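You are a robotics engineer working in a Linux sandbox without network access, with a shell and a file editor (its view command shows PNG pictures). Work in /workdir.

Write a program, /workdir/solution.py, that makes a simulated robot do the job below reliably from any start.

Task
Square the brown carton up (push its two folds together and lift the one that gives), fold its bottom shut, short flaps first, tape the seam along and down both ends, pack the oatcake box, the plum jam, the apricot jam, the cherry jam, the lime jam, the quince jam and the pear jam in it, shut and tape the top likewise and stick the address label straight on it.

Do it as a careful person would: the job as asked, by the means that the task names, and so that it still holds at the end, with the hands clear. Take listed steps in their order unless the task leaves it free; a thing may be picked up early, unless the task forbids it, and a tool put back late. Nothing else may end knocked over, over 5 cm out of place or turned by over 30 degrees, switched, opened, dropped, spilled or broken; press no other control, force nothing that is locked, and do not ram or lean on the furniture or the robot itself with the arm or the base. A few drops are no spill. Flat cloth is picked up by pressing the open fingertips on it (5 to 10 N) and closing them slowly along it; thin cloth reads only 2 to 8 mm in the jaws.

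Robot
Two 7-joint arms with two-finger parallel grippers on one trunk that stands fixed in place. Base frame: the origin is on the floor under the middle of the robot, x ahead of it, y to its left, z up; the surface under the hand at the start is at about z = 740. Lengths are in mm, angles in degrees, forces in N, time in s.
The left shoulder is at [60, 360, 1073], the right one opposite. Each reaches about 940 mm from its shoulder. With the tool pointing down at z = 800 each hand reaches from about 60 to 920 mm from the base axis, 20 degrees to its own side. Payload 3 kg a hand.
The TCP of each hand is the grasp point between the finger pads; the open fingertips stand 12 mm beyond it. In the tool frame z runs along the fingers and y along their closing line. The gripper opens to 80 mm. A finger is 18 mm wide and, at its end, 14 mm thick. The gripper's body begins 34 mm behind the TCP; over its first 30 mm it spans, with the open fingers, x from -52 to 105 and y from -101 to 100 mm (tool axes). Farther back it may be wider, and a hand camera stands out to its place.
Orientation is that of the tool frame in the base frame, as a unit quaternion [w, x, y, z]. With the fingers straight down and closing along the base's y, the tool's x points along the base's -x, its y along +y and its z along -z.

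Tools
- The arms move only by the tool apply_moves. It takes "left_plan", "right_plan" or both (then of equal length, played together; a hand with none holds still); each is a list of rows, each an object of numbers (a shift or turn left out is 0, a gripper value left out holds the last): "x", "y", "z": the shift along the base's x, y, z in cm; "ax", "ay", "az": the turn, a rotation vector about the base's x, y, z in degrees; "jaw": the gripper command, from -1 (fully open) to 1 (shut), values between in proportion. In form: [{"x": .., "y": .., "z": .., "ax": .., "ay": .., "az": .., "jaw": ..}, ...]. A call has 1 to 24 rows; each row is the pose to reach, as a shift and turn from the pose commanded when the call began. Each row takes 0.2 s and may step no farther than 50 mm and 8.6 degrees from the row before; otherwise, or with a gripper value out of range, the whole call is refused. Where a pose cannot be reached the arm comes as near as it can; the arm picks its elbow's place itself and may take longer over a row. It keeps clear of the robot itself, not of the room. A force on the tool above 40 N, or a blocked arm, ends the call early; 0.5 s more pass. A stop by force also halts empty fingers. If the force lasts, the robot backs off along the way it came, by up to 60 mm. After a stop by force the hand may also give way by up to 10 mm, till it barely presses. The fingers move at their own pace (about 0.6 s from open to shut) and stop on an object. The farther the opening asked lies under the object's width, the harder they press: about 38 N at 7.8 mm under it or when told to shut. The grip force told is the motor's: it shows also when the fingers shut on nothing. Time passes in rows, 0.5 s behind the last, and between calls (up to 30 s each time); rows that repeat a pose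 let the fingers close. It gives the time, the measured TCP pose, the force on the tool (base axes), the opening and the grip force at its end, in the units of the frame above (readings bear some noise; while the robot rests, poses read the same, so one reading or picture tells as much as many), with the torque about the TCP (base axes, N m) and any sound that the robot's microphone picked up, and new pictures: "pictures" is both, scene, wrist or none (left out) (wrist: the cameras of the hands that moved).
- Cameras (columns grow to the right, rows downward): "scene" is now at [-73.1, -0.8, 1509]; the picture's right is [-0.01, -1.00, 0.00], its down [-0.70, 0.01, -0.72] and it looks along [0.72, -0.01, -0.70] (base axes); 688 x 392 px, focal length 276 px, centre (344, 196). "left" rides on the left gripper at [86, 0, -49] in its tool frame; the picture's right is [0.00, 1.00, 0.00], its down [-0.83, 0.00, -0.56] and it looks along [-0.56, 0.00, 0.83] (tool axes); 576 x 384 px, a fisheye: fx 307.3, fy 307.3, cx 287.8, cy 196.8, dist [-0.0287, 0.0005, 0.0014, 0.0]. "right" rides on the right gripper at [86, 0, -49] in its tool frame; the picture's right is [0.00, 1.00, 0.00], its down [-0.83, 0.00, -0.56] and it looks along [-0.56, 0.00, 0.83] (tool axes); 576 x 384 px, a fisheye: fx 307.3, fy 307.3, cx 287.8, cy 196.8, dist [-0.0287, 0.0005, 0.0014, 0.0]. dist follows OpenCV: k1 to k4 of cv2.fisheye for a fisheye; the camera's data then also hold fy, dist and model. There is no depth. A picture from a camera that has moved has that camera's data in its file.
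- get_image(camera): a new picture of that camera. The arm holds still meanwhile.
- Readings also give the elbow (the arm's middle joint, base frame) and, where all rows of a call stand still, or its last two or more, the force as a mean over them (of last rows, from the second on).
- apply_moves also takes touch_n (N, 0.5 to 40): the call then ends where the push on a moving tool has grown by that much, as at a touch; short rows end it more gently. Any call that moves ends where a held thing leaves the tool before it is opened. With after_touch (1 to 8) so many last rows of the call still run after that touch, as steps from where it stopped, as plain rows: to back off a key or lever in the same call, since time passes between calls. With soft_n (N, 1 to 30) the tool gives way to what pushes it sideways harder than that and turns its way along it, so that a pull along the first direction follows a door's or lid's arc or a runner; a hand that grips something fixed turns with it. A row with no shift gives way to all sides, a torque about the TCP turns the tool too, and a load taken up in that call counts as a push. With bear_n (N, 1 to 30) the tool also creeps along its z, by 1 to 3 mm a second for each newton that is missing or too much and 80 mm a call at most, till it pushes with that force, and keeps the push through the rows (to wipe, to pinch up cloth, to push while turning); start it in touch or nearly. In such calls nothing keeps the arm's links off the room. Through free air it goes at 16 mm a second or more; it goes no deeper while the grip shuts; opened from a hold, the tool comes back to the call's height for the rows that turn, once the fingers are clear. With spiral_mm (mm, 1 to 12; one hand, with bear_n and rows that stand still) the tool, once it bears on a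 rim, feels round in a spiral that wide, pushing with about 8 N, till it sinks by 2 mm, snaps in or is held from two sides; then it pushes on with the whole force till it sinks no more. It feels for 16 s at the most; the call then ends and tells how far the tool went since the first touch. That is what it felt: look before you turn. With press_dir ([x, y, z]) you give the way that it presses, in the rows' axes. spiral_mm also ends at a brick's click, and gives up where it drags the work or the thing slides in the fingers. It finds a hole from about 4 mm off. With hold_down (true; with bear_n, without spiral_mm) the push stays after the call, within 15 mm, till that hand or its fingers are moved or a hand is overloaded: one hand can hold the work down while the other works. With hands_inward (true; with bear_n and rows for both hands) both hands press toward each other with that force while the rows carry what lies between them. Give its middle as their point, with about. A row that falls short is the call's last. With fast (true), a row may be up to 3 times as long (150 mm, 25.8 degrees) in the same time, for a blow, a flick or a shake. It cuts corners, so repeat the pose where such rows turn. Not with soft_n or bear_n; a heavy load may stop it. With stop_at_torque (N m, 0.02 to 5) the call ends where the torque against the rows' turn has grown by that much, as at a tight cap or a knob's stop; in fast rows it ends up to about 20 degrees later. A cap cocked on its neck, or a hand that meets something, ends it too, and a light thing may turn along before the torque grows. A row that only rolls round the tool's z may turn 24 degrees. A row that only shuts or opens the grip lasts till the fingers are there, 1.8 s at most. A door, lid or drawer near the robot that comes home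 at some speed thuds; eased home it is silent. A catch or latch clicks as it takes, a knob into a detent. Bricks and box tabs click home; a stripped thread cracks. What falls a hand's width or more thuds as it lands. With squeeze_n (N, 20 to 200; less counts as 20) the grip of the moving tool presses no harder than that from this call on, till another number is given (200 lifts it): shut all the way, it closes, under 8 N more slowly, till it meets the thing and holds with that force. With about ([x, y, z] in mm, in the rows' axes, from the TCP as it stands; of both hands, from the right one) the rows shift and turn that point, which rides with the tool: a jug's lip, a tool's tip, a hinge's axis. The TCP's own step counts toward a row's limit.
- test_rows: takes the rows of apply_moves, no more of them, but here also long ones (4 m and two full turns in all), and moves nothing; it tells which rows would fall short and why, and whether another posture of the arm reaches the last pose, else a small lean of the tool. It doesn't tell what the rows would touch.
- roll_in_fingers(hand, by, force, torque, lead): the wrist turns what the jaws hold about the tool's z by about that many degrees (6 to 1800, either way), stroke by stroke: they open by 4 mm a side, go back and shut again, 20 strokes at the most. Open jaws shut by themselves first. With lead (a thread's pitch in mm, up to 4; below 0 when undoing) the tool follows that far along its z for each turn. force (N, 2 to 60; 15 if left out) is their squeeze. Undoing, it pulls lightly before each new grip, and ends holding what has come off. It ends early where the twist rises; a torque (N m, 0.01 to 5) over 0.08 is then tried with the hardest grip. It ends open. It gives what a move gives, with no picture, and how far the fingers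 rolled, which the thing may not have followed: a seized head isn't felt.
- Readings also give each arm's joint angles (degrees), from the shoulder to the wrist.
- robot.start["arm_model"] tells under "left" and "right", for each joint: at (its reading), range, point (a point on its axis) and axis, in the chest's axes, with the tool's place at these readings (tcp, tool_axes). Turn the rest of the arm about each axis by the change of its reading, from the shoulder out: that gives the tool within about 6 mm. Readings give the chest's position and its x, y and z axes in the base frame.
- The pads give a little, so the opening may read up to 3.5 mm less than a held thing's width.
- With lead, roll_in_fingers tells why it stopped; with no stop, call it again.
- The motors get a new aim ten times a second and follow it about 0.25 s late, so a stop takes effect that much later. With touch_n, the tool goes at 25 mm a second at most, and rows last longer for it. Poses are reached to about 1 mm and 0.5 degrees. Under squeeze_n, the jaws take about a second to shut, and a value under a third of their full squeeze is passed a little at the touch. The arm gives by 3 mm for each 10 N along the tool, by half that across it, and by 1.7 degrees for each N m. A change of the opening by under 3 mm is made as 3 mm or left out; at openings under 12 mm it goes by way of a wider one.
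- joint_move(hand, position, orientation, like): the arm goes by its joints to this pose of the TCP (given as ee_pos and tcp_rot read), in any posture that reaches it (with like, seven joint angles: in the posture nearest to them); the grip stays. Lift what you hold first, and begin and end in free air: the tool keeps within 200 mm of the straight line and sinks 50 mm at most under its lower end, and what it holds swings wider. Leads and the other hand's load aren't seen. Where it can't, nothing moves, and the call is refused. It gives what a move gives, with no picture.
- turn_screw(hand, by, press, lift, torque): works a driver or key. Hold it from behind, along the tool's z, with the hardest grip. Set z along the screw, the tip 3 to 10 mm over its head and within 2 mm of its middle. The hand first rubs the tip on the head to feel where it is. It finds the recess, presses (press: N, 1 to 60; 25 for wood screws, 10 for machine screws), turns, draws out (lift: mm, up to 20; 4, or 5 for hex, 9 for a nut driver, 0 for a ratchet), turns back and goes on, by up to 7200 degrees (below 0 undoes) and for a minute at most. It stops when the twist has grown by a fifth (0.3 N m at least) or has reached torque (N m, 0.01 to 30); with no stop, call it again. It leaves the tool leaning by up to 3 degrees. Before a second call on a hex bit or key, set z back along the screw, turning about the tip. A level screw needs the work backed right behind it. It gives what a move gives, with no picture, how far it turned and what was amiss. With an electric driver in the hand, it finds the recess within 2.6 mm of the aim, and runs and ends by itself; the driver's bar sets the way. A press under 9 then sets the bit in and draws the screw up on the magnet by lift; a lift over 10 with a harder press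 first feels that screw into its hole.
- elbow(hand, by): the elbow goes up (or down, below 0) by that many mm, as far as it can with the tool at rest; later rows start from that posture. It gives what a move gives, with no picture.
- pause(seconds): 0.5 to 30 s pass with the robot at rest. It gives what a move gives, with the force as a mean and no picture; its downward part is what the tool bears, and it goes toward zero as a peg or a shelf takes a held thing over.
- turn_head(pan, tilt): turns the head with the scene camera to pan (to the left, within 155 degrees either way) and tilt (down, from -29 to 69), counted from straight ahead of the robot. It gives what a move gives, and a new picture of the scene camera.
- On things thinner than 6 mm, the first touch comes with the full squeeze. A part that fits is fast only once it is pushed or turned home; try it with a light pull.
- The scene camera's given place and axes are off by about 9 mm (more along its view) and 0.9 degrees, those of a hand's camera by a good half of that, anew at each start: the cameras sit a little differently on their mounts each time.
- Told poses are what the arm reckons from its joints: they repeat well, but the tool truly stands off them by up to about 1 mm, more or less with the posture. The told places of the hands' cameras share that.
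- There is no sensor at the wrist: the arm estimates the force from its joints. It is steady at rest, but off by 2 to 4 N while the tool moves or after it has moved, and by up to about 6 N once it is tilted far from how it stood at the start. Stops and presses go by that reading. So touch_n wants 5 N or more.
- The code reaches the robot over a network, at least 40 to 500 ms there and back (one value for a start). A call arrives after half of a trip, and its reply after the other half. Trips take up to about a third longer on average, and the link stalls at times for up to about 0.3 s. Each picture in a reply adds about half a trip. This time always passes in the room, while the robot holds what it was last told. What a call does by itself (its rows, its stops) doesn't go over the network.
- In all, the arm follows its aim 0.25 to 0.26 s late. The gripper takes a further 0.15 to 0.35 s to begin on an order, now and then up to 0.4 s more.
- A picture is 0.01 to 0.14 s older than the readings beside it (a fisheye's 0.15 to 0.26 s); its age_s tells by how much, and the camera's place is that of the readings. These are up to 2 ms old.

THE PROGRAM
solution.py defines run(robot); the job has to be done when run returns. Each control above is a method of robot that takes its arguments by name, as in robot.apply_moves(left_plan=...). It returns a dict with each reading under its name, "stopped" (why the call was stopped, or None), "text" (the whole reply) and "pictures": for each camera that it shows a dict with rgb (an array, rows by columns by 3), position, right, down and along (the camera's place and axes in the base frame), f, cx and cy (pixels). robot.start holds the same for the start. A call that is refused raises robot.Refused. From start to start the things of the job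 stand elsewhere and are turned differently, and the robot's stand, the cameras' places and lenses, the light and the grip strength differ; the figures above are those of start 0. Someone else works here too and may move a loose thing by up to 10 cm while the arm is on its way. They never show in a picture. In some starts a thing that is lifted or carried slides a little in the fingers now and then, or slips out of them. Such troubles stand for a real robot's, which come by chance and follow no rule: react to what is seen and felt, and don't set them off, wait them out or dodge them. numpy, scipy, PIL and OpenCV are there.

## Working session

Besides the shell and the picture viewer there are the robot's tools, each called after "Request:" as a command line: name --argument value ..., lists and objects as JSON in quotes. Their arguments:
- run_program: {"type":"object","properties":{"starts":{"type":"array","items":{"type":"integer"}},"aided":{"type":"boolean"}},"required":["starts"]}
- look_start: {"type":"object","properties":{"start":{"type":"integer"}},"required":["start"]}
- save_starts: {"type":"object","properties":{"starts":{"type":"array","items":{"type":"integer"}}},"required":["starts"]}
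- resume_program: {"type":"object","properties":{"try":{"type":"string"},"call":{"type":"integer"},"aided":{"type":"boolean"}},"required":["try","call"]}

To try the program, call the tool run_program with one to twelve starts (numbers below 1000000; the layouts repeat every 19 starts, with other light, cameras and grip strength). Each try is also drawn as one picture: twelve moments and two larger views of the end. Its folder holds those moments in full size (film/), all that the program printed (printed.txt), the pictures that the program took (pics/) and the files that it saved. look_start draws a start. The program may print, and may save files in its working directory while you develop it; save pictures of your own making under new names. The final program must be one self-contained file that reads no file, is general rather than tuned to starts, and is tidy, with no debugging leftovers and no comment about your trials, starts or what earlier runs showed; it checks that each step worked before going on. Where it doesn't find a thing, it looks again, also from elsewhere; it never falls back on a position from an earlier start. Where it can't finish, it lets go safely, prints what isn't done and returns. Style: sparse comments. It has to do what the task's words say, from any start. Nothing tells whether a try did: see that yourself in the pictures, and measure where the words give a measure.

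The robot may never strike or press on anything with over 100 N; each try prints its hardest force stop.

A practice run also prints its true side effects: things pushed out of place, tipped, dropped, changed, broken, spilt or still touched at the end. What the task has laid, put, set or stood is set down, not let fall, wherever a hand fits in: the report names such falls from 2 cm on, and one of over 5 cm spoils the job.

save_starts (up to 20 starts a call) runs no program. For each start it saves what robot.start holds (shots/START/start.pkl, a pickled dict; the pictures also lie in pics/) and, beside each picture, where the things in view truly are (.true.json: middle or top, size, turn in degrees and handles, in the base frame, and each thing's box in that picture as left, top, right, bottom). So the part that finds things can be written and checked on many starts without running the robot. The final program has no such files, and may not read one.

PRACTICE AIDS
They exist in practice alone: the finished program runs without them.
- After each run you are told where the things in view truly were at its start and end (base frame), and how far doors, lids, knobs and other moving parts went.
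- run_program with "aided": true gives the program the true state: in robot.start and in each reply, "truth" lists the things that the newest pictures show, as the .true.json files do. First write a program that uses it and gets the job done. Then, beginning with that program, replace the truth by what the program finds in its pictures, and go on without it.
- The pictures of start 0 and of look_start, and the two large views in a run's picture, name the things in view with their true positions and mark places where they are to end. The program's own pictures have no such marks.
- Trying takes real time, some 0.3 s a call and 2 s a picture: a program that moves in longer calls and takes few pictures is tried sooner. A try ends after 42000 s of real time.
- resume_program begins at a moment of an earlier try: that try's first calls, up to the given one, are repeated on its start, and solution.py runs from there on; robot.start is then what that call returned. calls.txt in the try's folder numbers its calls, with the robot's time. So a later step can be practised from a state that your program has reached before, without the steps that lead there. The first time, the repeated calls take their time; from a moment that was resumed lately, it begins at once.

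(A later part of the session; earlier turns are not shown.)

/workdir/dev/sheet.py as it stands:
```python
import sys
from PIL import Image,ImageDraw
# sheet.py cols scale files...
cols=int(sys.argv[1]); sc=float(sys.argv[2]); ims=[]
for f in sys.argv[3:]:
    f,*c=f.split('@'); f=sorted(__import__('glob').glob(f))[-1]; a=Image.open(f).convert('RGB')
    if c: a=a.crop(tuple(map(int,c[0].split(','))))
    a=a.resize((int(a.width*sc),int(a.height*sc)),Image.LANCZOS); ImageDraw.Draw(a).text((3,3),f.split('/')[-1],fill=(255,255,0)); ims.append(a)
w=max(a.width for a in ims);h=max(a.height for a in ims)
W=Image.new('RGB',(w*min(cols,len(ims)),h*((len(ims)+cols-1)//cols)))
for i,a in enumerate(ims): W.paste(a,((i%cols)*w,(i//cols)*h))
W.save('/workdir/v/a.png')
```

```bash
cd /workdir/dev; python3 lg.py 123_start127 509 535 | cut -c1-200; cd ..; python3 dev/sheet.py 2 1 "runs/123_start127/p51*" "runs/123_start127/p52*"; ls runs/123_start127/p5*
```

```text
509 get_i tape:1764>inspect:1357>look:1264  
509 CARTON top 2 guess (622.9, -28.0, -10.4) [90, 90, 90, 90] got (622.6, -27.6, -9.8) [92, 102, 84, 84] 0.86 true (622.5, -29.0, -10.2) [90, 90, 90, 90] [89.9]
509 STEP 11 sticking the label on wall 1134
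510 apply travel:2058>travel:785>play:239 l[783 392 906]F[-3 2 -1]w26 r[578 -275 1030]F[1 -1 0]w80 
511 apply stick_label:1908>peel_label:1875>play:239 l[792 390 846]F[-3 2 0]w26 r[578 -274 1031]F[1 1 0]w80 
512 pause peel_label:1876>look:1263>rest:259 l[792 390 845]F[-2 3 -1]w26 r[578 -274 1031]F[1 2 -1]w80 
513 get_i stick_label:1908>peel_label:1876>look:1264  
513 REFIND label False  moved 0.0 err [-1.1  1.5 -0.4]
514 apply travel:784>glide:815>play:239 l[792 390 885]F[-4 4 -1]w26 r[578 -274 1030]F[1 0 0]w80 
515 apply travel:2058>travel:785>play:239 l[760 378 960]F[-3 2 -1]w80 r[578 -274 1031]F[2 0 -1]w80 
516 pause look_at:1338>look:1263>rest:259 l[760 378 960]F[-3 1 -1]w80 r[578 -274 1031]F[2 0 -1]w80 
517 get_i look_for:1343>look_at:1338>look:1264  
517 refind label True  moved 1.4 err [ 0.2  1.9 -0.3]
518 apply travel:2058>travel:785>play:239 l[783 392 906]F[-2 3 -1]w26 r[578 -274 1031]F[1 0 0]w80 
519 apply stick_label:1908>peel_label:1875>play:239 l[793 390 846]F[-3 1 -1]w26 r[577 -274 1031]F[1 0 0]w80 
520 pause peel_label:1876>look:1263>rest:259 l[793 390 846]F[-3 1 -2]w26 r[578 -274 1031]F[1 0 0]w80 
521 get_i stick_label:1908>peel_label:1876>look:1264  
521 refind label True  moved 1.8 err [ 1.7  0.8 -0.1]
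522 apply stick_label:1908>peel_label:1881>play:239 l[839 383 835]F[-5 3 -1]w26 r[578 -274 1031]F[1 0 -1]w80 
523 apply peel_label:1882>grip:273>play:239 l[842 382 838]F[1 -1 3]w0 r[578 -274 1030]F[2 0 -1]w80 
524 apply stick_label:1908>peel_label:1884>play:239 l[830 384 844]F[-3 1 -2]w0 r[578 -274 1030]F[1 1 0]w80 
525 apply stick_label:1908>peel_label:1885>play:239 l[800 388 964]F[-2 3 -2]w0 r[578 -274 1030]F[1 1 -1]w80 
526 pause peel_label:1886>look:1263>rest:259 l[800 388 964]F[-2 3 -2]w0 r[578 -274 1031]F[1 1 -1]w80 
527 get_i stick_label:1908>peel_label:1886>look:1264  
527 REFIND label False  moved 0.0 err [48.4  0.1  0.9]
528 apply travel:2058>travel:785>play:239 l[800 388 964]F[-2 2 -2]w0 r[637 -200 990]F[2 -2 0]w30 
529 apply travel:2058>travel:785>play:239 l[667 -32 996]F[-2 2 0]w0 r[637 -200 990]F[1 0 0]w30 
530 apply stick_label:1910>lay_label:1895>play:239 l[667 -32 955]F[-2 2 0]w0 r[637 -200 990]F[2 -1 0]w30 
531 apply stick_label:1910>lay_label:1897>play:239 l[673 1 876]F[-5 -3 6]w0 r[637 -201 990]F[2 -1 0]w30 
532 apply stick_label:1910>lay_label:1899>play:239 l[674 3 874]F[-4 3 1]w0 r[661 -67 874]F[3 -1 0]w30 
533 apply stick_label:1910>lay_label:1900>play:239 l[674 3 874]F[-3 3 1]w0 r[661 -67 860]F[-2 -4 10]w30 
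534 apply lay_label:1901>grip:273>play:239 l[673 3 874]F[-3 2 2]w12 r[661 -67 860]F[-2 -3 10]w30 
535 apply stick_label:1910>lay_label:1902>play:239 l[679 40 870]F[-2 0 -2]w12 r[661 -67 860]F[-2 -3 10]w30 
runs/123_start127/p508_left.png
runs/123_start127/p509_right.png
runs/123_start127/p513_left.png
runs/123_start127/p517_left.png
runs/123_start127/p521_left.png
runs/123_start127/p527_left.png
runs/123_start127/p540_left.png
runs/123_start127/p541_right.png
runs/123_start127/p555_left.png
runs/123_start127/p556_right.png
runs/123_start127/p559_left.png
runs/123_start127/p560_right.png
```

View /workdir/v/a.png

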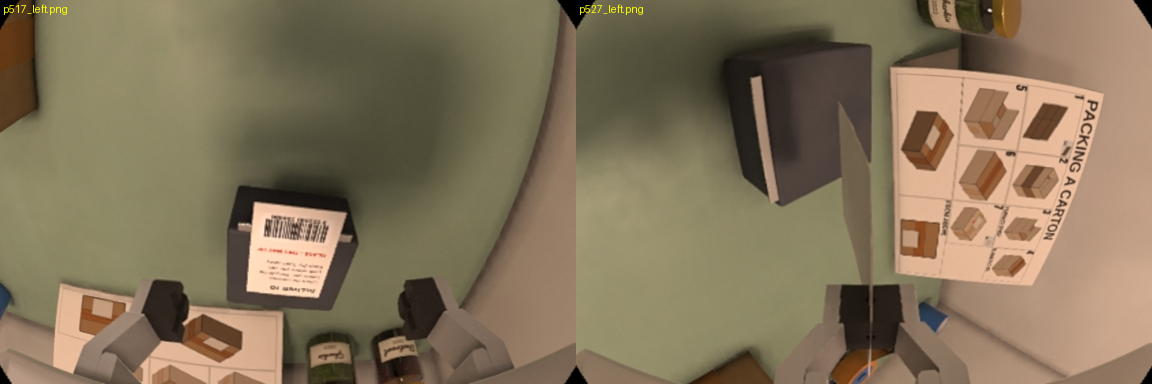

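Request:
run_program --starts '[114,131,133,140,141,142,143,144,145,146,148,149]' --aided true

```text
start 114: the program ran to its end; ended at 1194 s after 540 calls; force stops 0; side effects: none; picture: runs/124_start114/film.png
truly, at the start (base frame, mm): brown carton middle [720.0, 70.0, 742.0], turned -90.0 degrees; oatcake box middle [719.0, 250.0, 770.0], turned 57.0 degrees; brown carton inside top [675.0, 70.0, 828.0], turned -90.0 degrees; plum jam middle [765.0, 368.0, 772.0], turned 77.0 degrees; apricot jam middle [563.0, 234.0, 772.0], turned 22.0 degrees; cherry jam middle [625.0, 432.0, 772.0], turned -41.0 degrees; lime jam middle [599.0, -341.0, 772.0], turned 100.0 degrees; quince jam middle [593.0, -466.0, 772.0], turned -20.0 degrees; pear jam middle [690.0, -287.0, 772.0], turned -75.0 degrees; address label middle [845.0, 295.0, 815.0], turned -90.0 degrees; brown carton back bottom flap middle [626.0, -100.0, 752.0], turned to 0.0 degrees (shut 90.0, open 0.0); brown carton back wall middle [720.0, -100.0, 752.0], turned to 178.0 degrees (shut 90.0, open 0.0); brown carton left bottom flap middle [630.0, 105.0, 749.0], turned to 0.0 degrees (shut 90.0, open 0.0); label feeder middle [871.0, 295.0, 777.0], turned -90.0 degrees; brown carton left wall middle [720.0, 105.0, 749.0], turned to 2.0 degrees (shut 90.0, open 0.0); brown carton front bottom flap middle [626.0, 70.0, 742.0], turned to 0.0 degrees (shut 90.0, open 0.0)
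truly, at the end (base frame, mm): brown carton middle [705.0, -42.0, 792.0], turned -100.0 degrees; address label middle [660.0, -37.0, 845.0], turned 170.0 degrees; brown carton right top flap middle [605.0, -104.0, 839.0], turned to 89.9 degrees (shut 90.0, open 0.0); brown carton right wall middle [598.0, -147.0, 792.0], turned to 89.9 degrees (shut 90.0, open 0.0); brown carton left top flap middle [633.0, 51.0, 839.0], turned to 89.9 degrees (shut 90.0, open 0.0); brown carton left wall middle [640.0, 93.0, 792.0], turned to 89.9 degrees (shut 90.0, open 0.0); brown carton back top flap middle [576.0, -19.0, 843.0], turned to 90.2 degrees (shut 90.0, open 0.0); brown carton front top flap middle [662.0, -34.0, 843.0], turned to 90.2 degrees (shut 90.0, open 0.0); brown carton back wall middle [534.0, -12.0, 792.0], turned to 90.1 degrees (shut 90.0, open 0.0); blue tape gun middle [832.0, -370.0, 769.0], turned 10.0 degrees; label feeder middle [871.0, 295.0, 777.0], turned -90.0 degrees
truly, parts that move: brown carton back bottom flap turns from 90 (shut) to 0 (open) degrees: 0 at the start, 0 to 90.2 on the way, 90 at the end; brown carton back wall turns from 90 (shut) to 0 (open) degrees: 178 at the start, 45 to 178 on the way, 90.1 at the end; brown carton left bottom flap turns from 90 (shut) to 0 (open) degrees: 0 at the start, 0 to 102.2 on the way, 89.7 at the end; brown carton left wall turns from 90 (shut) to 0 (open) degrees: 2 at the start, 2 to 135 on the way, 89.9 at the end; brown carton front bottom flap turns from 90 (shut) to 0 (open) degrees: 0 at the start, 0 to 90.3 on the way, 90 at the end; brown carton left top flap turns from 90 (shut) to 0 (open) degrees: 0 at the start, -111.5 to 101.6 on the way, 89.9 at the end; brown carton right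 bottom flap turns from 90 (shut) to 0 (open) degrees: -0 at the start, -0 to 101.5 on the way, 89.8 at the end; brown carton right wall turns from 90 (shut) to 0 (open) degrees: 2 at the start, 2 to 135 on the way, 89.9 at the end
done 540 1347

start 131: the program ran to its end; ended at 1155 s after 542 calls; force stops 0; side effects: none; picture: runs/124_start131/film.png
truly, at the start (base frame, mm): oatcake box middle [713.0, 482.0, 770.0], turned 71.0 degrees; brown carton inside top [629.0, 118.0, 828.0], turned -85.0 degrees; plum jam middle [614.0, 305.0, 772.0], turned -117.0 degrees; apricot jam middle [632.0, 418.0, 772.0], turned -79.0 degrees; cherry jam middle [704.0, 311.0, 772.0], turned 168.0 degrees; lime jam middle [598.0, -223.0, 772.0], turned 133.0 degrees; quince jam middle [613.0, -435.0, 772.0], turned -84.0 degrees; pear jam middle [715.0, -196.0, 772.0], turned -101.0 degrees; address label middle [908.0, 235.0, 815.0], turned -86.0 degrees; brown carton back bottom flap middle [595.0, -55.0, 752.0], turned to 0.0 degrees (shut 90.0, open 0.0); brown carton left bottom flap middle [581.0, 149.0, 749.0], turned to 0.0 degrees (shut 90.0, open 0.0); brown carton back wall middle [688.0, -47.0, 752.0], turned to 178.0 degrees (shut 90.0, open 0.0); brown carton front bottom flap middle [580.0, 114.0, 742.0], turned to 0.0 degrees (shut 90.0, open 0.0); brown carton left wall middle [670.0, 157.0, 749.0], turned to 2.0 degrees (shut 90.0, open 0.0); brown carton back top flap middle [782.0, -39.0, 752.0], turned to 0.0 degrees (shut 90.0, open 0.0); brown carton left top flap middle [760.0, 165.0, 749.0], turned to 0.0 degrees (shut 90.0, open 0.0)
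truly, at the end (base frame, mm): brown carton middle [707.0, -46.0, 792.0], turned -100.0 degrees; address label middle [666.0, -39.0, 845.0], turned 169.0 degrees; brown carton right top flap middle [607.0, -108.0, 839.0], turned to 89.9 degrees (shut 90.0, open 0.0); brown carton right wall middle [599.0, -150.0, 792.0], turned to 89.9 degrees (shut 90.0, open 0.0); brown carton back top flap middle [579.0, -23.0, 843.0], turned to 90.2 degrees (shut 90.0, open 0.0); brown carton front top flap middle [665.0, -38.0, 843.0], turned to 90.2 degrees (shut 90.0, open 0.0); brown carton back wall middle [536.0, -15.0, 792.0], turned to 90.1 degrees (shut 90.0, open 0.0); brown carton left wall middle [644.0, 89.0, 792.0], turned to 89.9 degrees (shut 90.0, open 0.0); brown carton left top flap middle [636.0, 47.0, 839.0], turned to 89.9 degrees (shut 90.0, open 0.0); blue tape gun middle [829.0, -361.0, 769.0], turned 28.0 degrees
truly, parts that move: brown carton back bottom flap turns from 90 (shut) to 0 (open) degrees: 0 at the start, 0 to 90.3 on the way, 90 at the end; brown carton left bottom flap turns from 90 (shut) to 0 (open) degrees: 0 at the start, 0 to 101.6 on the way, 89.7 at the end; brown carton back wall turns from 90 (shut) to 0 (open) degrees: 178 at the start, 45.3 to 178 on the way, 90.1 at the end; brown carton front bottom flap turns from 90 (shut) to 0 (open) degrees: 0 at the start, 0 to 90.3 on the way, 90 at the end; brown carton left wall turns from 90 (shut) to 0 (open) degrees: 2 at the start, 2 to 134.7 on the way, 89.9 at the end; brown carton back top flap turns from 90 (shut) to 0 (open) degrees: 0 at the start, -40.1 to 90.2 on the way, 90.2 at the end; brown carton left top flap turns from 90 (shut) to 0 (open) degrees: 0 at the start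, -112.1 to 101.4 on the way, 89.9 at the end; brown carton right bottom flap turns from 90 (shut) to 0 (open) degrees: -0 at the start, -0 to 100.9 on the way, 89.8 at the end
done 542 1323

start 133: the program ran to its end; ended at 1268 s after 544 calls; force stops 0; side effects: none; picture: runs/124_start133/film.png
truly, at the start (base frame, mm): oatcake box middle [719.0, 250.0, 770.0], turned 57.0 degrees; brown carton inside top [675.0, 70.0, 828.0], turned -90.0 degrees; plum jam middle [765.0, 368.0, 772.0], turned 77.0 degrees; apricot jam middle [563.0, 234.0, 772.0], turned 22.0 degrees; cherry jam middle [625.0, 432.0, 772.0], turned -41.0 degrees; lime jam middle [599.0, -341.0, 772.0], turned 100.0 degrees; quince jam middle [593.0, -466.0, 772.0], turned -20.0 degrees; pear jam middle [690.0, -287.0, 772.0], turned -75.0 degrees; address label middle [845.0, 295.0, 815.0], turned -90.0 degrees; brown carton back bottom flap middle [626.0, -100.0, 752.0], turned to 0.0 degrees (shut 90.0, open 0.0); brown carton back wall middle [720.0, -100.0, 752.0], turned to 178.0 degrees (shut 90.0, open 0.0); brown carton left bottom flap middle [630.0, 105.0, 749.0], turned to 0.0 degrees (shut 90.0, open 0.0); brown carton front bottom flap middle [626.0, 70.0, 742.0], turned to 0.0 degrees (shut 90.0, open 0.0); brown carton left wall middle [720.0, 105.0, 749.0], turned to 2.0 degrees (shut 90.0, open 0.0); brown carton back top flap middle [814.0, -100.0, 752.0], turned to 0.0 degrees (shut 90.0, open 0.0); label feeder middle [871.0, 295.0, 777.0], turned -90.0 degrees
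truly, at the end (base frame, mm): brown carton middle [708.0, -45.0, 792.0], turned -100.0 degrees; address label middle [668.0, -42.0, 845.0], turned 171.0 degrees; brown carton right top flap middle [609.0, -108.0, 839.0], turned to 89.9 degrees (shut 90.0, open 0.0); brown carton right wall middle [602.0, -150.0, 792.0], turned to 89.9 degrees (shut 90.0, open 0.0); brown carton left top flap middle [636.0, 47.0, 839.0], turned to 89.9 degrees (shut 90.0, open 0.0); brown carton left wall middle [644.0, 90.0, 792.0], turned to 89.9 degrees (shut 90.0, open 0.0); brown carton back top flap middle [580.0, -23.0, 843.0], turned to 90.2 degrees (shut 90.0, open 0.0); brown carton front top flap middle [666.0, -38.0, 843.0], turned to 90.2 degrees (shut 90.0, open 0.0); brown carton back wall middle [537.0, -15.0, 792.0], turned to 90.1 degrees (shut 90.0, open 0.0); blue tape gun middle [832.0, -373.0, 769.0], turned 10.0 degrees; label feeder middle [870.0, 295.0, 777.0], turned -90.0 degrees
truly, parts that move: brown carton back bottom flap turns from 90 (shut) to 0 (open) degrees: 0 at the start, 0 to 90.1 on the way, 90 at the end; brown carton back wall turns from 90 (shut) to 0 (open) degrees: 178 at the start, 45 to 178 on the way, 90.1 at the end; brown carton left bottom flap turns from 90 (shut) to 0 (open) degrees: 0 at the start, 0 to 102 on the way, 89.7 at the end; brown carton front bottom flap turns from 90 (shut) to 0 (open) degrees: 0 at the start, 0 to 90.3 on the way, 90 at the end; brown carton left wall turns from 90 (shut) to 0 (open) degrees: 2 at the start, 2 to 135 on the way, 89.9 at the end; brown carton back top flap turns from 90 (shut) to 0 (open) degrees: 0 at the start, -39.1 to 90.3 on the way, 90.2 at the end; brown carton left top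 flap turns from 90 (shut) to 0 (open) degrees: 0 at the start, -110.7 to 101.6 on the way, 89.9 at the end; brown carton right bottom flap turns from 90 (shut) to 0 (open) degrees: -0 at the start, -0 to 101.7 on the way, 89.7 at the end
done 544 1432

start 140: the program ran to its end; ended at 1369 s after 542 calls; force stops 0; side effects: none; picture: runs/124_start140/film.png
truly, at the start (base frame, mm): oatcake box middle [751.0, 294.0, 770.0], turned 87.0 degrees; brown carton inside top [661.0, 62.0, 828.0], turned -92.0 degrees; plum jam middle [617.0, 341.0, 772.0], turned 11.0 degrees; apricot jam middle [612.0, 468.0, 772.0], turned 172.0 degrees; cherry jam middle [640.0, 241.0, 772.0], turned 33.0 degrees; lime jam middle [604.0, -287.0, 772.0], turned -53.0 degrees; quince jam middle [634.0, -403.0, 772.0], turned 3.0 degrees; pear jam middle [792.0, -257.0, 772.0], turned -75.0 degrees; address label middle [892.0, 294.0, 815.0], turned -61.0 degrees; brown carton back bottom flap middle [607.0, -106.0, 752.0], turned to 0.0 degrees (shut 90.0, open 0.0); brown carton back wall middle [701.0, -109.0, 752.0], turned to 178.0 degrees (shut 90.0, open 0.0); brown carton back top flap middle [794.0, -112.0, 752.0], turned to 0.0 degrees (shut 90.0, open 0.0); brown carton left bottom flap middle [617.0, 99.0, 749.0], turned to 0.0 degrees (shut 90.0, open 0.0); brown carton front bottom flap middle [612.0, 64.0, 742.0], turned to 0.0 degrees (shut 90.0, open 0.0); brown carton left wall middle [707.0, 96.0, 749.0], turned to 2.0 degrees (shut 90.0, open 0.0); brown carton front top flap middle [800.0, 58.0, 742.0], turned to 0.0 degrees (shut 90.0, open 0.0)
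truly, at the end (base frame, mm): brown carton middle [710.0, -45.0, 792.0], turned -100.0 degrees; address label middle [667.0, -46.0, 845.0], turned 168.0 degrees; brown carton right top flap middle [610.0, -108.0, 839.0], turned to 89.9 degrees (shut 90.0, open 0.0); brown carton right wall middle [603.0, -150.0, 792.0], turned to 89.5 degrees (shut 90.0, open 0.0); brown carton left top flap middle [639.0, 47.0, 839.0], turned to 89.9 degrees (shut 90.0, open 0.0); brown carton left wall middle [646.0, 90.0, 792.0], turned to 89.5 degrees (shut 90.0, open 0.0); brown carton back top flap middle [581.0, -23.0, 843.0], turned to 90.2 degrees (shut 90.0, open 0.0); brown carton front top flap middle [668.0, -38.0, 843.0], turned to 90.2 degrees (shut 90.0, open 0.0); brown carton back wall middle [539.0, -15.0, 792.0], turned to 90.5 degrees (shut 90.0, open 0.0); blue tape gun middle [875.0, -379.0, 769.0], turned -7.0 degrees; label feeder middle [914.0, 307.0, 777.0], turned -61.0 degrees
truly, parts that move: brown carton back bottom flap turns from 90 (shut) to 0 (open) degrees: 0 at the start, 0 to 90.2 on the way, 90 at the end; brown carton back wall turns from 90 (shut) to 0 (open) degrees: 178 at the start, 45 to 178 on the way, 90.5 at the end; brown carton back top flap turns from 90 (shut) to 0 (open) degrees: 0 at the start, -40.1 to 90.3 on the way, 90.2 at the end; brown carton left bottom flap turns from 90 (shut) to 0 (open) degrees: 0 at the start, 0 to 101.2 on the way, 89.7 at the end; brown carton front bottom flap turns from 90 (shut) to 0 (open) degrees: 0 at the start, 0 to 90.3 on the way, 90 at the end; brown carton left wall turns from 90 (shut) to 0 (open) degrees: 2 at the start, 2 to 135 on the way, 89.5 at the end; brown carton front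 top flap turns from 90 (shut) to 0 (open) degrees: 0 at the start, -41.5 to 90.2 on the way, 90.2 at the end; brown carton right bottom flap turns from 90 (shut) to 0 (open) degrees: -0 at the start, -0 to 100.6 on the way, 89.7 at the end
done 542 1480

start 141: the program ran to its end; ended at 1308 s after 536 calls; force stops 0; side effects: none; picture: runs/124_start141/film.png
truly, at the start (base frame, mm): oatcake box middle [715.0, 450.0, 770.0], turned -6.0 degrees; brown carton inside top [675.0, 170.0, 828.0], turned -90.0 degrees; plum jam middle [703.0, 516.0, 772.0], turned -88.0 degrees; apricot jam middle [584.0, 451.0, 772.0], turned 2.0 degrees; cherry jam middle [720.0, 356.0, 772.0], turned -169.0 degrees; lime jam middle [598.0, -366.0, 772.0], turned -56.0 degrees; quince jam middle [588.0, -277.0, 772.0], turned -42.0 degrees; pear jam middle [690.0, -187.0, 772.0], turned -75.0 degrees; address label middle [845.0, 395.0, 815.0], turned -90.0 degrees; brown carton left bottom flap middle [630.0, 205.0, 749.0], turned to 0.0 degrees (shut 90.0, open 0.0); brown carton front bottom flap middle [626.0, 170.0, 742.0], turned to 0.0 degrees (shut 90.0, open 0.0); brown carton back bottom flap middle [626.0, 0.0, 752.0], turned to 0.0 degrees (shut 90.0, open 0.0); brown carton back wall middle [720.0, 0.0, 752.0], turned to 178.0 degrees (shut 90.0, open 0.0); blue tape gun middle [834.0, -271.0, 769.0], turned 10.0 degrees; brown carton back top flap middle [814.0, 0.0, 752.0], turned to 0.0 degrees (shut 90.0, open 0.0); brown carton left wall middle [720.0, 205.0, 749.0], turned to 2.0 degrees (shut 90.0, open 0.0)
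truly, at the end (base frame, mm): brown carton middle [702.0, -41.0, 792.0], turned -100.0 degrees; address label middle [662.0, -36.0, 845.0], turned 169.0 degrees; brown carton right top flap middle [603.0, -103.0, 839.0], turned to 89.8 degrees (shut 90.0, open 0.0); brown carton right wall middle [595.0, -146.0, 792.0], turned to 89.8 degrees (shut 90.0, open 0.0); brown carton back top flap middle [574.0, -18.0, 843.0], turned to 90.0 degrees (shut 90.0, open 0.0); brown carton front top flap middle [660.0, -34.0, 843.0], turned to 90.1 degrees (shut 90.0, open 0.0); brown carton back wall middle [531.0, -11.0, 792.0], turned to 90.2 degrees (shut 90.0, open 0.0); brown carton left top flap middle [631.0, 51.0, 839.0], turned to 89.8 degrees (shut 90.0, open 0.0); brown carton left wall middle [638.0, 94.0, 792.0], turned to 89.8 degrees (shut 90.0, open 0.0); blue tape gun middle [838.0, -269.0, 769.0], turned 10.0 degrees; label feeder middle [871.0, 395.0, 777.0], turned -90.0 degrees
truly, parts that move: brown carton left bottom flap turns from 90 (shut) to 0 (open) degrees: 0 at the start, 0 to 101.6 on the way, 89.7 at the end; brown carton front bottom flap turns from 90 (shut) to 0 (open) degrees: 0 at the start, 0 to 90.3 on the way, 90 at the end; brown carton back bottom flap turns from 90 (shut) to 0 (open) degrees: 0 at the start, 0 to 90.3 on the way, 90 at the end; brown carton back wall turns from 90 (shut) to 0 (open) degrees: 178 at the start, 45 to 178 on the way, 90.2 at the end; brown carton back top flap turns from 90 (shut) to 0 (open) degrees: 0 at the start, -39.3 to 90.1 on the way, 90 at the end; brown carton left wall turns from 90 (shut) to 0 (open) degrees: 2 at the start, 2 to 135 on the way, 89.8 at the end; brown carton left top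 flap turns from 90 (shut) to 0 (open) degrees: 0 at the start, -110.9 to 101.6 on the way, 89.8 at the end; brown carton right bottom flap turns from 90 (shut) to 0 (open) degrees: -0 at the start, -0 to 101 on the way, 89.8 at the end
done 536 1442

start 142: the program ran to its end; ended at 1176 s after 551 calls; force stops 0; side effects: none; picture: runs/124_start142/film.png
truly, at the start (base frame, mm): oatcake box middle [659.0, 442.0, 770.0], turned 43.0 degrees; brown carton inside top [675.0, 70.0, 828.0], turned -90.0 degrees; plum jam middle [613.0, 284.0, 772.0], turned -103.0 degrees; apricot jam middle [559.0, 390.0, 772.0], turned -67.0 degrees; cherry jam middle [690.0, 257.0, 772.0], turned -75.0 degrees; lime jam middle [605.0, -287.0, 772.0], turned -82.0 degrees; quince jam middle [577.0, -427.0, 772.0], turned -133.0 degrees; pear jam middle [690.0, -287.0, 772.0], turned -75.0 degrees; address label middle [845.0, 295.0, 815.0], turned -90.0 degrees; brown carton back bottom flap middle [626.0, -100.0, 752.0], turned to 0.0 degrees (shut 90.0, open 0.0); brown carton back wall middle [720.0, -100.0, 752.0], turned to 178.0 degrees (shut 90.0, open 0.0); brown carton back top flap middle [814.0, -100.0, 752.0], turned to 0.0 degrees (shut 90.0, open 0.0); blue tape gun middle [834.0, -371.0, 769.0], turned 10.0 degrees; brown carton left bottom flap middle [630.0, 105.0, 749.0], turned to 0.0 degrees (shut 90.0, open 0.0); brown carton front bottom flap middle [626.0, 70.0, 742.0], turned to 0.0 degrees (shut 90.0, open 0.0); brown carton left wall middle [720.0, 105.0, 749.0], turned to 2.0 degrees (shut 90.0, open 0.0)
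truly, at the end (base frame, mm): brown carton middle [707.0, -44.0, 792.0], turned -100.0 degrees; address label middle [664.0, -38.0, 845.0], turned 170.0 degrees; brown carton right top flap middle [607.0, -106.0, 839.0], turned to 89.9 degrees (shut 90.0, open 0.0); brown carton right wall middle [600.0, -149.0, 792.0], turned to 89.8 degrees (shut 90.0, open 0.0); brown carton left top flap middle [635.0, 49.0, 839.0], turned to 89.9 degrees (shut 90.0, open 0.0); brown carton left wall middle [642.0, 91.0, 792.0], turned to 89.8 degrees (shut 90.0, open 0.0); brown carton back top flap middle [578.0, -21.0, 843.0], turned to 90.2 degrees (shut 90.0, open 0.0); brown carton front top flap middle [664.0, -36.0, 843.0], turned to 90.2 degrees (shut 90.0, open 0.0); brown carton back wall middle [536.0, -14.0, 792.0], turned to 90.2 degrees (shut 90.0, open 0.0); blue tape gun middle [833.0, -370.0, 769.0], turned 10.0 degrees; label feeder middle [870.0, 295.0, 777.0], turned -90.0 degrees
truly, parts that move: brown carton back bottom flap turns from 90 (shut) to 0 (open) degrees: 0 at the start, -0.8 to 90.3 on the way, 90 at the end; brown carton back wall turns from 90 (shut) to 0 (open) degrees: 178 at the start, 45 to 178 on the way, 90.2 at the end; brown carton back top flap turns from 90 (shut) to 0 (open) degrees: 0 at the start, -39.5 to 90.3 on the way, 90.2 at the end; brown carton left bottom flap turns from 90 (shut) to 0 (open) degrees: 0 at the start, 0 to 100.8 on the way, 89.7 at the end; brown carton front bottom flap turns from 90 (shut) to 0 (open) degrees: 0 at the start, -0.7 to 90.3 on the way, 90 at the end; brown carton left wall turns from 90 (shut) to 0 (open) degrees: 2 at the start, 2 to 135 on the way, 89.8 at the end; brown carton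 left top flap turns from 90 (shut) to 0 (open) degrees: 0 at the start, -111.9 to 101.5 on the way, 89.9 at the end; brown carton right bottom flap turns from 90 (shut) to 0 (open) degrees: -0 at the start, -0 to 101 on the way, 89.8 at the end
done 550 1320

start 143: the program ran to its end; ended at 103 s after 62 calls; force stops 0; side effects: parcel oatcakes on the floor; parcel oatcakes was dropped, not set down; picture: runs/124_start143/film.png
truly, at the start (base frame, mm): oatcake box middle [591.0, 286.0, 770.0], turned -71.0 degrees; brown carton inside top [675.0, 70.0, 828.0], turned -90.0 degrees; plum jam middle [817.0, 415.0, 772.0], turned -59.0 degrees; apricot jam middle [722.0, 248.0, 772.0], turned -165.0 degrees; cherry jam middle [639.0, 424.0, 772.0], turned -73.0 degrees; lime jam middle [567.0, -307.0, 772.0], turned -147.0 degrees; quince jam middle [597.0, -423.0, 772.0], turned -159.0 degrees; pear jam middle [690.0, -287.0, 772.0], turned -75.0 degrees; address label middle [845.0, 295.0, 815.0], turned -90.0 degrees; brown carton back bottom flap middle [626.0, -100.0, 752.0], turned to 0.0 degrees (shut 90.0, open 0.0); brown carton back wall middle [720.0, -100.0, 752.0], turned to 178.0 degrees (shut 90.0, open 0.0); brown carton front bottom flap middle [626.0, 70.0, 742.0], turned to 0.0 degrees (shut 90.0, open 0.0); brown carton left bottom flap middle [630.0, 105.0, 749.0], turned to 0.0 degrees (shut 90.0, open 0.0); brown carton back top flap middle [814.0, -100.0, 752.0], turned to 0.0 degrees (shut 90.0, open 0.0)
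truly, at the end (base frame, mm): oatcake box middle [22.0, 299.0, 30.0], turned -167.0 degrees; brown carton inside top [675.0, 70.0, 828.0], turned -90.0 degrees; plum jam middle [817.0, 415.0, 772.0], turned -59.0 degrees; apricot jam middle [722.0, 248.0, 772.0], turned -165.0 degrees; cherry jam middle [639.0, 424.0, 772.0], turned -73.0 degrees; lime jam middle [567.0, -307.0, 772.0], turned -147.0 degrees; quince jam middle [597.0, -423.0, 772.0], turned -159.0 degrees; pear jam middle [690.0, -287.0, 772.0], turned -75.0 degrees; address label middle [845.0, 295.0, 815.0], turned -90.0 degrees; blue tape gun middle [834.0, -371.0, 769.0], turned 10.0 degrees; brown carton right top flap middle [810.0, -135.0, 745.0], turned to -0.0 degrees (shut 90.0, open 0.0); brown carton right wall middle [720.0, -135.0, 745.0], turned to 2.0 degrees (shut 90.0, open 0.0); brown carton back top flap middle [814.0, -100.0, 752.0], turned to 0.0 degrees (shut 90.0, open 0.0); brown carton back wall middle [720.0, -100.0, 752.0], turned to 178.0 degrees (shut 90.0, open 0.0); brown carton right bottom flap middle [630.0, -135.0, 745.0], turned to -0.0 degrees (shut 90.0, open 0.0); brown carton back bottom flap middle [626.0, -100.0, 752.0], turned to 0.0 degrees (shut 90.0, open 0.0)
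truly, parts that move: brown carton back bottom flap turns from 90 (shut) to 0 (open) degrees: 0 at the start, 0 to 0 on the way, 0 at the end; brown carton back wall turns from 90 (shut) to 0 (open) degrees: 178 at the start, 178 to 178 on the way, 178 at the end; brown carton front bottom flap turns from 90 (shut) to 0 (open) degrees: 0 at the start, 0 to 0 on the way, 0 at the end; brown carton left bottom flap turns from 90 (shut) to 0 (open) degrees: 0 at the start, 0 to 0 on the way, 0 at the end; brown carton back top flap turns from 90 (shut) to 0 (open) degrees: 0 at the start, 0 to 0 on the way, 0 at the end; brown carton left wall turns from 90 (shut) to 0 (open) degrees: 2 at the start, 2 to 2 on the way, 2 at the end; brown carton left top flap turns from 90 (shut) to 0 (open) degrees: 0 at the start, 0 to 0 on the way, 0 at the end; brown carton right bottom flap turns from 90 (shut) to 0 (open) degrees: -0 at the start, -0 to -0 on the way, -0 at the end
FAIL 1 making room 60 <lambda>:2017>make_room:1579><genexpr>:1579>stand_aside:1571>handle:1495>errand:1568><genexpr>:1568>pick:1404>look_for:1352 Trouble('the oatcake box is not to be found')

start 144: the program ran to its end; ended at 1798 s after 752 calls; force stops 0; side effects: none; picture: runs/124_start144/film.png
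truly, at the start (base frame, mm): brown carton middle [709.0, 192.0, 742.0], turned -93.0 degrees; oatcake box middle [666.0, 417.0, 770.0], turned -14.0 degrees; brown carton inside top [665.0, 195.0, 828.0], turned -93.0 degrees; plum jam middle [776.0, 540.0, 772.0], turned 118.0 degrees; apricot jam middle [664.0, 530.0, 772.0], turned -15.0 degrees; cherry jam middle [787.0, 362.0, 772.0], turned 86.0 degrees; lime jam middle [650.0, -210.0, 772.0], turned -99.0 degrees; quince jam middle [644.0, -322.0, 772.0], turned -120.0 degrees; pear jam middle [732.0, -204.0, 772.0], turned -72.0 degrees; address label middle [931.0, 382.0, 815.0], turned -84.0 degrees; brown carton left bottom flap middle [622.0, 232.0, 749.0], turned to 0.0 degrees (shut 90.0, open 0.0); brown carton back bottom flap middle [607.0, 28.0, 752.0], turned to 0.0 degrees (shut 90.0, open 0.0); brown carton back wall middle [700.0, 23.0, 752.0], turned to 178.0 degrees (shut 90.0, open 0.0); brown carton front bottom flap middle [616.0, 197.0, 742.0], turned to 0.0 degrees (shut 90.0, open 0.0); brown carton left wall middle [711.0, 227.0, 749.0], turned to 2.0 degrees (shut 90.0, open 0.0); brown carton back top flap middle [794.0, 18.0, 752.0], turned to 0.0 degrees (shut 90.0, open 0.0)
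truly, at the end (base frame, mm): brown carton middle [758.0, -53.0, 792.0], turned -97.0 degrees; address label middle [717.0, -49.0, 845.0], turned 173.0 degrees; brown carton right top flap middle [662.0, -120.0, 839.0], turned to 89.9 degrees (shut 90.0, open 0.0); brown carton right wall middle [657.0, -163.0, 792.0], turned to 89.9 degrees (shut 90.0, open 0.0); brown carton back top flap middle [628.0, -37.0, 843.0], turned to 90.2 degrees (shut 90.0, open 0.0); brown carton front top flap middle [715.0, -47.0, 843.0], turned to 90.2 degrees (shut 90.0, open 0.0); brown carton back wall middle [586.0, -32.0, 792.0], turned to 90.1 degrees (shut 90.0, open 0.0); brown carton left top flap middle [681.0, 36.0, 839.0], turned to 89.9 degrees (shut 90.0, open 0.0); brown carton left wall middle [687.0, 79.0, 792.0], turned to 89.9 degrees (shut 90.0, open 0.0); label feeder middle [955.0, 385.0, 777.0], turned -84.0 degrees; blue tape gun middle [945.0, -294.0, 769.0], turned 22.0 degrees
truly, parts that move: brown carton left bottom flap turns from 90 (shut) to 0 (open) degrees: 0 at the start, 0 to 101.9 on the way, 89.7 at the end; brown carton back bottom flap turns from 90 (shut) to 0 (open) degrees: 0 at the start, 0 to 90 on the way, 90 at the end; brown carton back wall turns from 90 (shut) to 0 (open) degrees: 178 at the start, 45 to 178 on the way, 90.1 at the end; brown carton front bottom flap turns from 90 (shut) to 0 (open) degrees: 0 at the start, 0 to 90.1 on the way, 90 at the end; brown carton left wall turns from 90 (shut) to 0 (open) degrees: 2 at the start, 2 to 135 on the way, 89.9 at the end; brown carton back top flap turns from 90 (shut) to 0 (open) degrees: 0 at the start, -40.5 to 90.3 on the way, 90.2 at the end; brown carton left top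 flap turns from 90 (shut) to 0 (open) degrees: 0 at the start, -111.4 to 101.5 on the way, 89.9 at the end; brown carton right bottom flap turns from 90 (shut) to 0 (open) degrees: -0 at the start, -0 to 101.4 on the way, 89.7 at the end
done 752 1898

start 145: the program ran to its end; ended at 1128 s after 521 calls; force stops 0; side effects: none; picture: runs/124_start145/film.png
truly, at the start (base frame, mm): oatcake box middle [806.0, 414.0, 770.0], turned 142.0 degrees; brown carton inside top [675.0, 70.0, 828.0], turned -90.0 degrees; plum jam middle [901.0, 144.0, 772.0], turned -10.0 degrees; apricot jam middle [560.0, 375.0, 772.0], turned -144.0 degrees; cherry jam middle [750.0, 246.0, 772.0], turned -175.0 degrees; lime jam middle [560.0, -296.0, 772.0], turned 59.0 degrees; quince jam middle [558.0, -387.0, 772.0], turned 37.0 degrees; pear jam middle [690.0, -287.0, 772.0], turned -75.0 degrees; address label middle [845.0, 295.0, 815.0], turned -90.0 degrees; brown carton back bottom flap middle [626.0, -100.0, 752.0], turned to 0.0 degrees (shut 90.0, open 0.0); brown carton back wall middle [720.0, -100.0, 752.0], turned to 178.0 degrees (shut 90.0, open 0.0); brown carton left bottom flap middle [630.0, 105.0, 749.0], turned to 0.0 degrees (shut 90.0, open 0.0); brown carton front bottom flap middle [626.0, 70.0, 742.0], turned to 0.0 degrees (shut 90.0, open 0.0); brown carton left wall middle [720.0, 105.0, 749.0], turned to 2.0 degrees (shut 90.0, open 0.0); brown carton back top flap middle [814.0, -100.0, 752.0], turned to 0.0 degrees (shut 90.0, open 0.0); label feeder middle [871.0, 295.0, 777.0], turned -90.0 degrees
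truly, at the end (base frame, mm): brown carton middle [704.0, -41.0, 792.0], turned -100.0 degrees; address label middle [664.0, -32.0, 845.0], turned 170.0 degrees; brown carton right top flap middle [605.0, -103.0, 839.0], turned to 89.8 degrees (shut 90.0, open 0.0); brown carton right wall middle [597.0, -146.0, 792.0], turned to 89.9 degrees (shut 90.0, open 0.0); brown carton left top flap middle [632.0, 52.0, 839.0], turned to 89.8 degrees (shut 90.0, open 0.0); brown carton left wall middle [639.0, 94.0, 792.0], turned to 89.9 degrees (shut 90.0, open 0.0); brown carton back top flap middle [575.0, -18.0, 843.0], turned to 90.0 degrees (shut 90.0, open 0.0); brown carton front top flap middle [661.0, -33.0, 843.0], turned to 90.0 degrees (shut 90.0, open 0.0); brown carton back wall middle [533.0, -11.0, 792.0], turned to 90.1 degrees (shut 90.0, open 0.0); label feeder middle [871.0, 295.0, 777.0], turned -90.0 degrees; blue tape gun middle [836.0, -370.0, 769.0], turned 10.0 degrees
truly, parts that move: brown carton back bottom flap turns from 90 (shut) to 0 (open) degrees: 0 at the start, 0 to 90.2 on the way, 90 at the end; brown carton back wall turns from 90 (shut) to 0 (open) degrees: 178 at the start, 45 to 178 on the way, 90.1 at the end; brown carton left bottom flap turns from 90 (shut) to 0 (open) degrees: 0 at the start, 0 to 101 on the way, 89.7 at the end; brown carton front bottom flap turns from 90 (shut) to 0 (open) degrees: 0 at the start, 0 to 90.2 on the way, 90 at the end; brown carton left wall turns from 90 (shut) to 0 (open) degrees: 2 at the start, 2 to 135 on the way, 89.9 at the end; brown carton back top flap turns from 90 (shut) to 0 (open) degrees: 0 at the start, -39.2 to 90.1 on the way, 90 at the end; brown carton left top flap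 turns from 90 (shut) to 0 (open) degrees: 0 at the start, -112 to 101.7 on the way, 89.8 at the end; brown carton right bottom flap turns from 90 (shut) to 0 (open) degrees: -0 at the start, -0 to 100.8 on the way, 89.7 at the end
done 521 1315

start 146: the program ran to its end; ended at 1333 s after 577 calls; force stops 1, the hardest at 40 N; side effects: none; picture: runs/124_start146/film.png
truly, at the start (base frame, mm): brown carton middle [665.0, 173.0, 742.0], turned -67.0 degrees; oatcake box middle [619.0, 498.0, 770.0], turned 0.0 degrees; brown carton inside top [624.0, 156.0, 828.0], turned -67.0 degrees; plum jam middle [716.0, 402.0, 772.0], turned -44.0 degrees; apricot jam middle [744.0, 553.0, 772.0], turned -98.0 degrees; cherry jam middle [951.0, 234.0, 772.0], turned -174.0 degrees; lime jam middle [592.0, -159.0, 772.0], turned 46.0 degrees; quince jam middle [584.0, -283.0, 772.0], turned 22.0 degrees; pear jam middle [756.0, -166.0, 772.0], turned -54.0 degrees; address label middle [877.0, 376.0, 815.0], turned -98.0 degrees; brown carton back bottom flap middle [644.0, -20.0, 752.0], turned to 0.0 degrees (shut 90.0, open 0.0); brown carton right bottom flap middle [661.0, -50.0, 745.0], turned to -0.0 degrees (shut 90.0, open 0.0); brown carton front bottom flap middle [578.0, 137.0, 742.0], turned to 0.0 degrees (shut 90.0, open 0.0); brown carton left bottom flap middle [568.0, 171.0, 749.0], turned to 0.0 degrees (shut 90.0, open 0.0); brown carton back wall middle [730.0, 17.0, 752.0], turned to 178.0 degrees (shut 90.0, open 0.0); brown carton left wall middle [651.0, 206.0, 749.0], turned to 2.0 degrees (shut 90.0, open 0.0)
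truly, at the end (base frame, mm): brown carton middle [709.0, -45.0, 792.0], turned -100.0 degrees; address label middle [668.0, -33.0, 845.0], turned 170.0 degrees; brown carton right top flap middle [610.0, -107.0, 839.0], turned to 89.9 degrees (shut 90.0, open 0.0); brown carton right wall middle [603.0, -150.0, 792.0], turned to 89.8 degrees (shut 90.0, open 0.0); brown carton back top flap middle [581.0, -22.0, 843.0], turned to 90.1 degrees (shut 90.0, open 0.0); brown carton front top flap middle [667.0, -37.0, 843.0], turned to 90.1 degrees (shut 90.0, open 0.0); brown carton back wall middle [538.0, -15.0, 792.0], turned to 90.2 degrees (shut 90.0, open 0.0); brown carton left top flap middle [637.0, 48.0, 839.0], turned to 89.9 degrees (shut 90.0, open 0.0); blue tape gun middle [831.0, -279.0, 769.0], turned 14.0 degrees; brown carton left wall middle [645.0, 90.0, 792.0], turned to 89.8 degrees (shut 90.0, open 0.0); label feeder middle [902.0, 372.0, 777.0], turned -98.0 degrees
truly, parts that move: brown carton back bottom flap turns from 90 (shut) to 0 (open) degrees: 0 at the start, 0 to 90.2 on the way, 90 at the end; brown carton right bottom flap turns from 90 (shut) to 0 (open) degrees: -0 at the start, -0 to 101.3 on the way, 89.7 at the end; brown carton front bottom flap turns from 90 (shut) to 0 (open) degrees: 0 at the start, 0 to 90.3 on the way, 90 at the end; brown carton left bottom flap turns from 90 (shut) to 0 (open) degrees: 0 at the start, -0.3 to 101.8 on the way, 89.7 at the end; brown carton back wall turns from 90 (shut) to 0 (open) degrees: 178 at the start, 45 to 178 on the way, 90.2 at the end; brown carton left wall turns from 90 (shut) to 0 (open) degrees: 2 at the start, 2 to 135 on the way, 89.8 at the end; brown carton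 left top flap turns from 90 (shut) to 0 (open) degrees: 0 at the start, -112.8 to 101.6 on the way, 89.9 at the end; brown carton front top flap turns from 90 (shut) to 0 (open) degrees: 0 at the start, -41.4 to 90.1 on the way, 90.1 at the end
done 577 1517

start 148: the program ran to its end; ended at 1338 s after 551 calls; force stops 0; side effects: none; picture: runs/124_start148/film.png
truly, at the start (base frame, mm): brown carton middle [695.0, 106.0, 742.0], turned -78.0 degrees; oatcake box middle [783.0, 423.0, 770.0], turned 158.0 degrees; brown carton inside top [652.0, 97.0, 828.0], turned -78.0 degrees; plum jam middle [661.0, 293.0, 772.0], turned 42.0 degrees; apricot jam middle [663.0, 401.0, 772.0], turned 167.0 degrees; cherry jam middle [781.0, 303.0, 772.0], turned -119.0 degrees; lime jam middle [650.0, -226.0, 772.0], turned 106.0 degrees; quince jam middle [674.0, -336.0, 772.0], turned 67.0 degrees; pear jam middle [736.0, -227.0, 772.0], turned -77.0 degrees; address label middle [941.0, 284.0, 815.0], turned -77.0 degrees; brown carton back bottom flap middle [638.0, -79.0, 752.0], turned to 0.0 degrees (shut 90.0, open 0.0); brown carton back wall middle [730.0, -60.0, 752.0], turned to 178.0 degrees (shut 90.0, open 0.0); brown carton front bottom flap middle [603.0, 87.0, 742.0], turned to 0.0 degrees (shut 90.0, open 0.0); brown carton left bottom flap middle [600.0, 122.0, 749.0], turned to 0.0 degrees (shut 90.0, open 0.0); brown carton left wall middle [688.0, 140.0, 749.0], turned to 2.0 degrees (shut 90.0, open 0.0); brown carton left top flap middle [776.0, 159.0, 749.0], turned to 0.0 degrees (shut 90.0, open 0.0)
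truly, at the end (base frame, mm): brown carton middle [759.0, -75.0, 792.0], turned -100.0 degrees; address label middle [716.0, -71.0, 845.0], turned 170.0 degrees; brown carton right top flap middle [660.0, -138.0, 839.0], turned to 89.7 degrees (shut 90.0, open 0.0); brown carton right wall middle [652.0, -180.0, 792.0], turned to 89.9 degrees (shut 90.0, open 0.0); brown carton back top flap middle [630.0, -52.0, 843.0], turned to 90.0 degrees (shut 90.0, open 0.0); brown carton front top flap middle [716.0, -68.0, 843.0], turned to 90.0 degrees (shut 90.0, open 0.0); brown carton back wall middle [588.0, -45.0, 792.0], turned to 90.1 degrees (shut 90.0, open 0.0); brown carton left top flap middle [687.0, 17.0, 839.0], turned to 89.7 degrees (shut 90.0, open 0.0); brown carton left wall middle [695.0, 60.0, 792.0], turned to 89.9 degrees (shut 90.0, open 0.0); blue tape gun middle [902.0, -331.0, 769.0], turned 9.0 degrees; label feeder middle [965.0, 290.0, 777.0], turned -77.0 degrees
truly, parts that move: brown carton back bottom flap turns from 90 (shut) to 0 (open) degrees: 0 at the start, 0 to 90.2 on the way, 90 at the end; brown carton back wall turns from 90 (shut) to 0 (open) degrees: 178 at the start, 45 to 178 on the way, 90.1 at the end; brown carton front bottom flap turns from 90 (shut) to 0 (open) degrees: 0 at the start, 0 to 90.3 on the way, 90 at the end; brown carton left bottom flap turns from 90 (shut) to 0 (open) degrees: 0 at the start, 0 to 101.8 on the way, 89.7 at the end; brown carton left wall turns from 90 (shut) to 0 (open) degrees: 2 at the start, 2 to 135 on the way, 89.9 at the end; brown carton left top flap turns from 90 (shut) to 0 (open) degrees: 0 at the start, -110.7 to 101.3 on the way, 89.7 at the end; brown carton front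 top flap turns from 90 (shut) to 0 (open) degrees: 0 at the start, -42 to 90 on the way, 90 at the end; brown carton back top flap turns from 90 (shut) to 0 (open) degrees: 0 at the start, -40.5 to 90.2 on the way, 90 at the end
done 551 1443

start 149: the program ran to its end; ended at 698 s after 287 calls; force stops 0; side effects: none; picture: runs/124_start149/film.png
truly, at the start (base frame, mm): oatcake box middle [676.0, 333.0, 770.0], turned -53.0 degrees; brown carton inside top [675.0, 70.0, 828.0], turned -90.0 degrees; plum jam middle [680.0, 443.0, 772.0], turned 55.0 degrees; apricot jam middle [567.0, 257.0, 772.0], turned 54.0 degrees; cherry jam middle [910.0, 162.0, 772.0], turned 176.0 degrees; lime jam middle [558.0, -276.0, 772.0], turned -160.0 degrees; quince jam middle [556.0, -380.0, 772.0], turned -180.0 degrees; pear jam middle [618.0, -466.0, 772.0], turned 157.0 degrees; address label middle [845.0, 295.0, 815.0], turned -90.0 degrees; brown carton back bottom flap middle [626.0, -100.0, 752.0], turned to 0.0 degrees (shut 90.0, open 0.0); brown carton back wall middle [720.0, -100.0, 752.0], turned to 178.0 degrees (shut 90.0, open 0.0); brown carton back top flap middle [814.0, -100.0, 752.0], turned to 0.0 degrees (shut 90.0, open 0.0); blue tape gun middle [834.0, -371.0, 769.0], turned 10.0 degrees; brown carton left bottom flap middle [630.0, 105.0, 749.0], turned to 0.0 degrees (shut 90.0, open 0.0); brown carton front bottom flap middle [626.0, 70.0, 742.0], turned to 0.0 degrees (shut 90.0, open 0.0); brown carton left wall middle [720.0, 105.0, 749.0], turned to 2.0 degrees (shut 90.0, open 0.0)
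truly, at the end (base frame, mm): brown carton middle [698.0, -44.0, 792.0], turned -104.0 degrees; oatcake box middle [640.0, -29.0, 774.0], turned -14.0 degrees; brown carton inside top [614.0, -23.0, 748.0], turned -104.0 degrees; plum jam middle [679.0, 35.0, 779.0], turned 82.0 degrees; apricot jam middle [580.0, 61.0, 779.0], turned -95.0 degrees; cherry jam middle [934.0, 80.0, 772.0], turned 175.0 degrees; lime jam middle [735.0, -481.0, 772.0], turned 170.0 degrees; quince jam middle [556.0, -380.0, 772.0], turned -180.0 degrees; pear jam middle [618.0, -466.0, 772.0], turned 157.0 degrees; address label middle [845.0, 295.0, 815.0], turned -90.0 degrees; brown carton left top flap middle [652.0, 131.0, 862.0], turned to -58.8 degrees (shut 90.0, open 0.0); brown carton right top flap middle [576.0, -177.0, 862.0], turned to -58.3 degrees (shut 90.0, open 0.0); brown carton left wall middle [643.0, 95.0, 792.0], turned to 89.9 degrees (shut 90.0, open 0.0); brown carton right wall middle [585.0, -142.0, 792.0], turned to 89.9 degrees (shut 90.0, open 0.0); brown carton front top flap middle [712.0, -48.0, 884.0], turned to -18.5 degrees (shut 90.0, open 0.0); brown carton back top flap middle [517.0, 1.0, 884.0], turned to -17.5 degrees (shut 90.0, open 0.0)
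truly, parts that move: brown carton back bottom flap turns from 90 (shut) to 0 (open) degrees: 0 at the start, 0 to 90.3 on the way, 90.1 at the end; brown carton back wall turns from 90 (shut) to 0 (open) degrees: 178 at the start, 45 to 178 on the way, 90.1 at the end; brown carton back top flap turns from 90 (shut) to 0 (open) degrees: 0 at the start, -39.6 to 0.9 on the way, -17.5 at the end; brown carton left bottom flap turns from 90 (shut) to 0 (open) degrees: 0 at the start, 0 to 101.9 on the way, 89.9 at the end; brown carton front bottom flap turns from 90 (shut) to 0 (open) degrees: 0 at the start, 0 to 90.3 on the way, 90.1 at the end; brown carton left wall turns from 90 (shut) to 0 (open) degrees: 2 at the start, 2 to 135 on the way, 89.9 at the end; brown carton right bottom flap turns from 90 (shut) to 0 (open) degrees: -0 at the start, -0 to 101.3 on the way, 89.9 at the end; brown carton left top flap turns from 90 (shut) to 0 (open) degrees: 0 at the start, -112.3 to 0 on the way, -58.8 at the end
FAIL 8 packing 285 pack:1852><genexpr>:1852>handle:1495><lambda>:1852>stow:1857>fetch:1598>require:31 Trouble('the cherry jam is out of reach')
```

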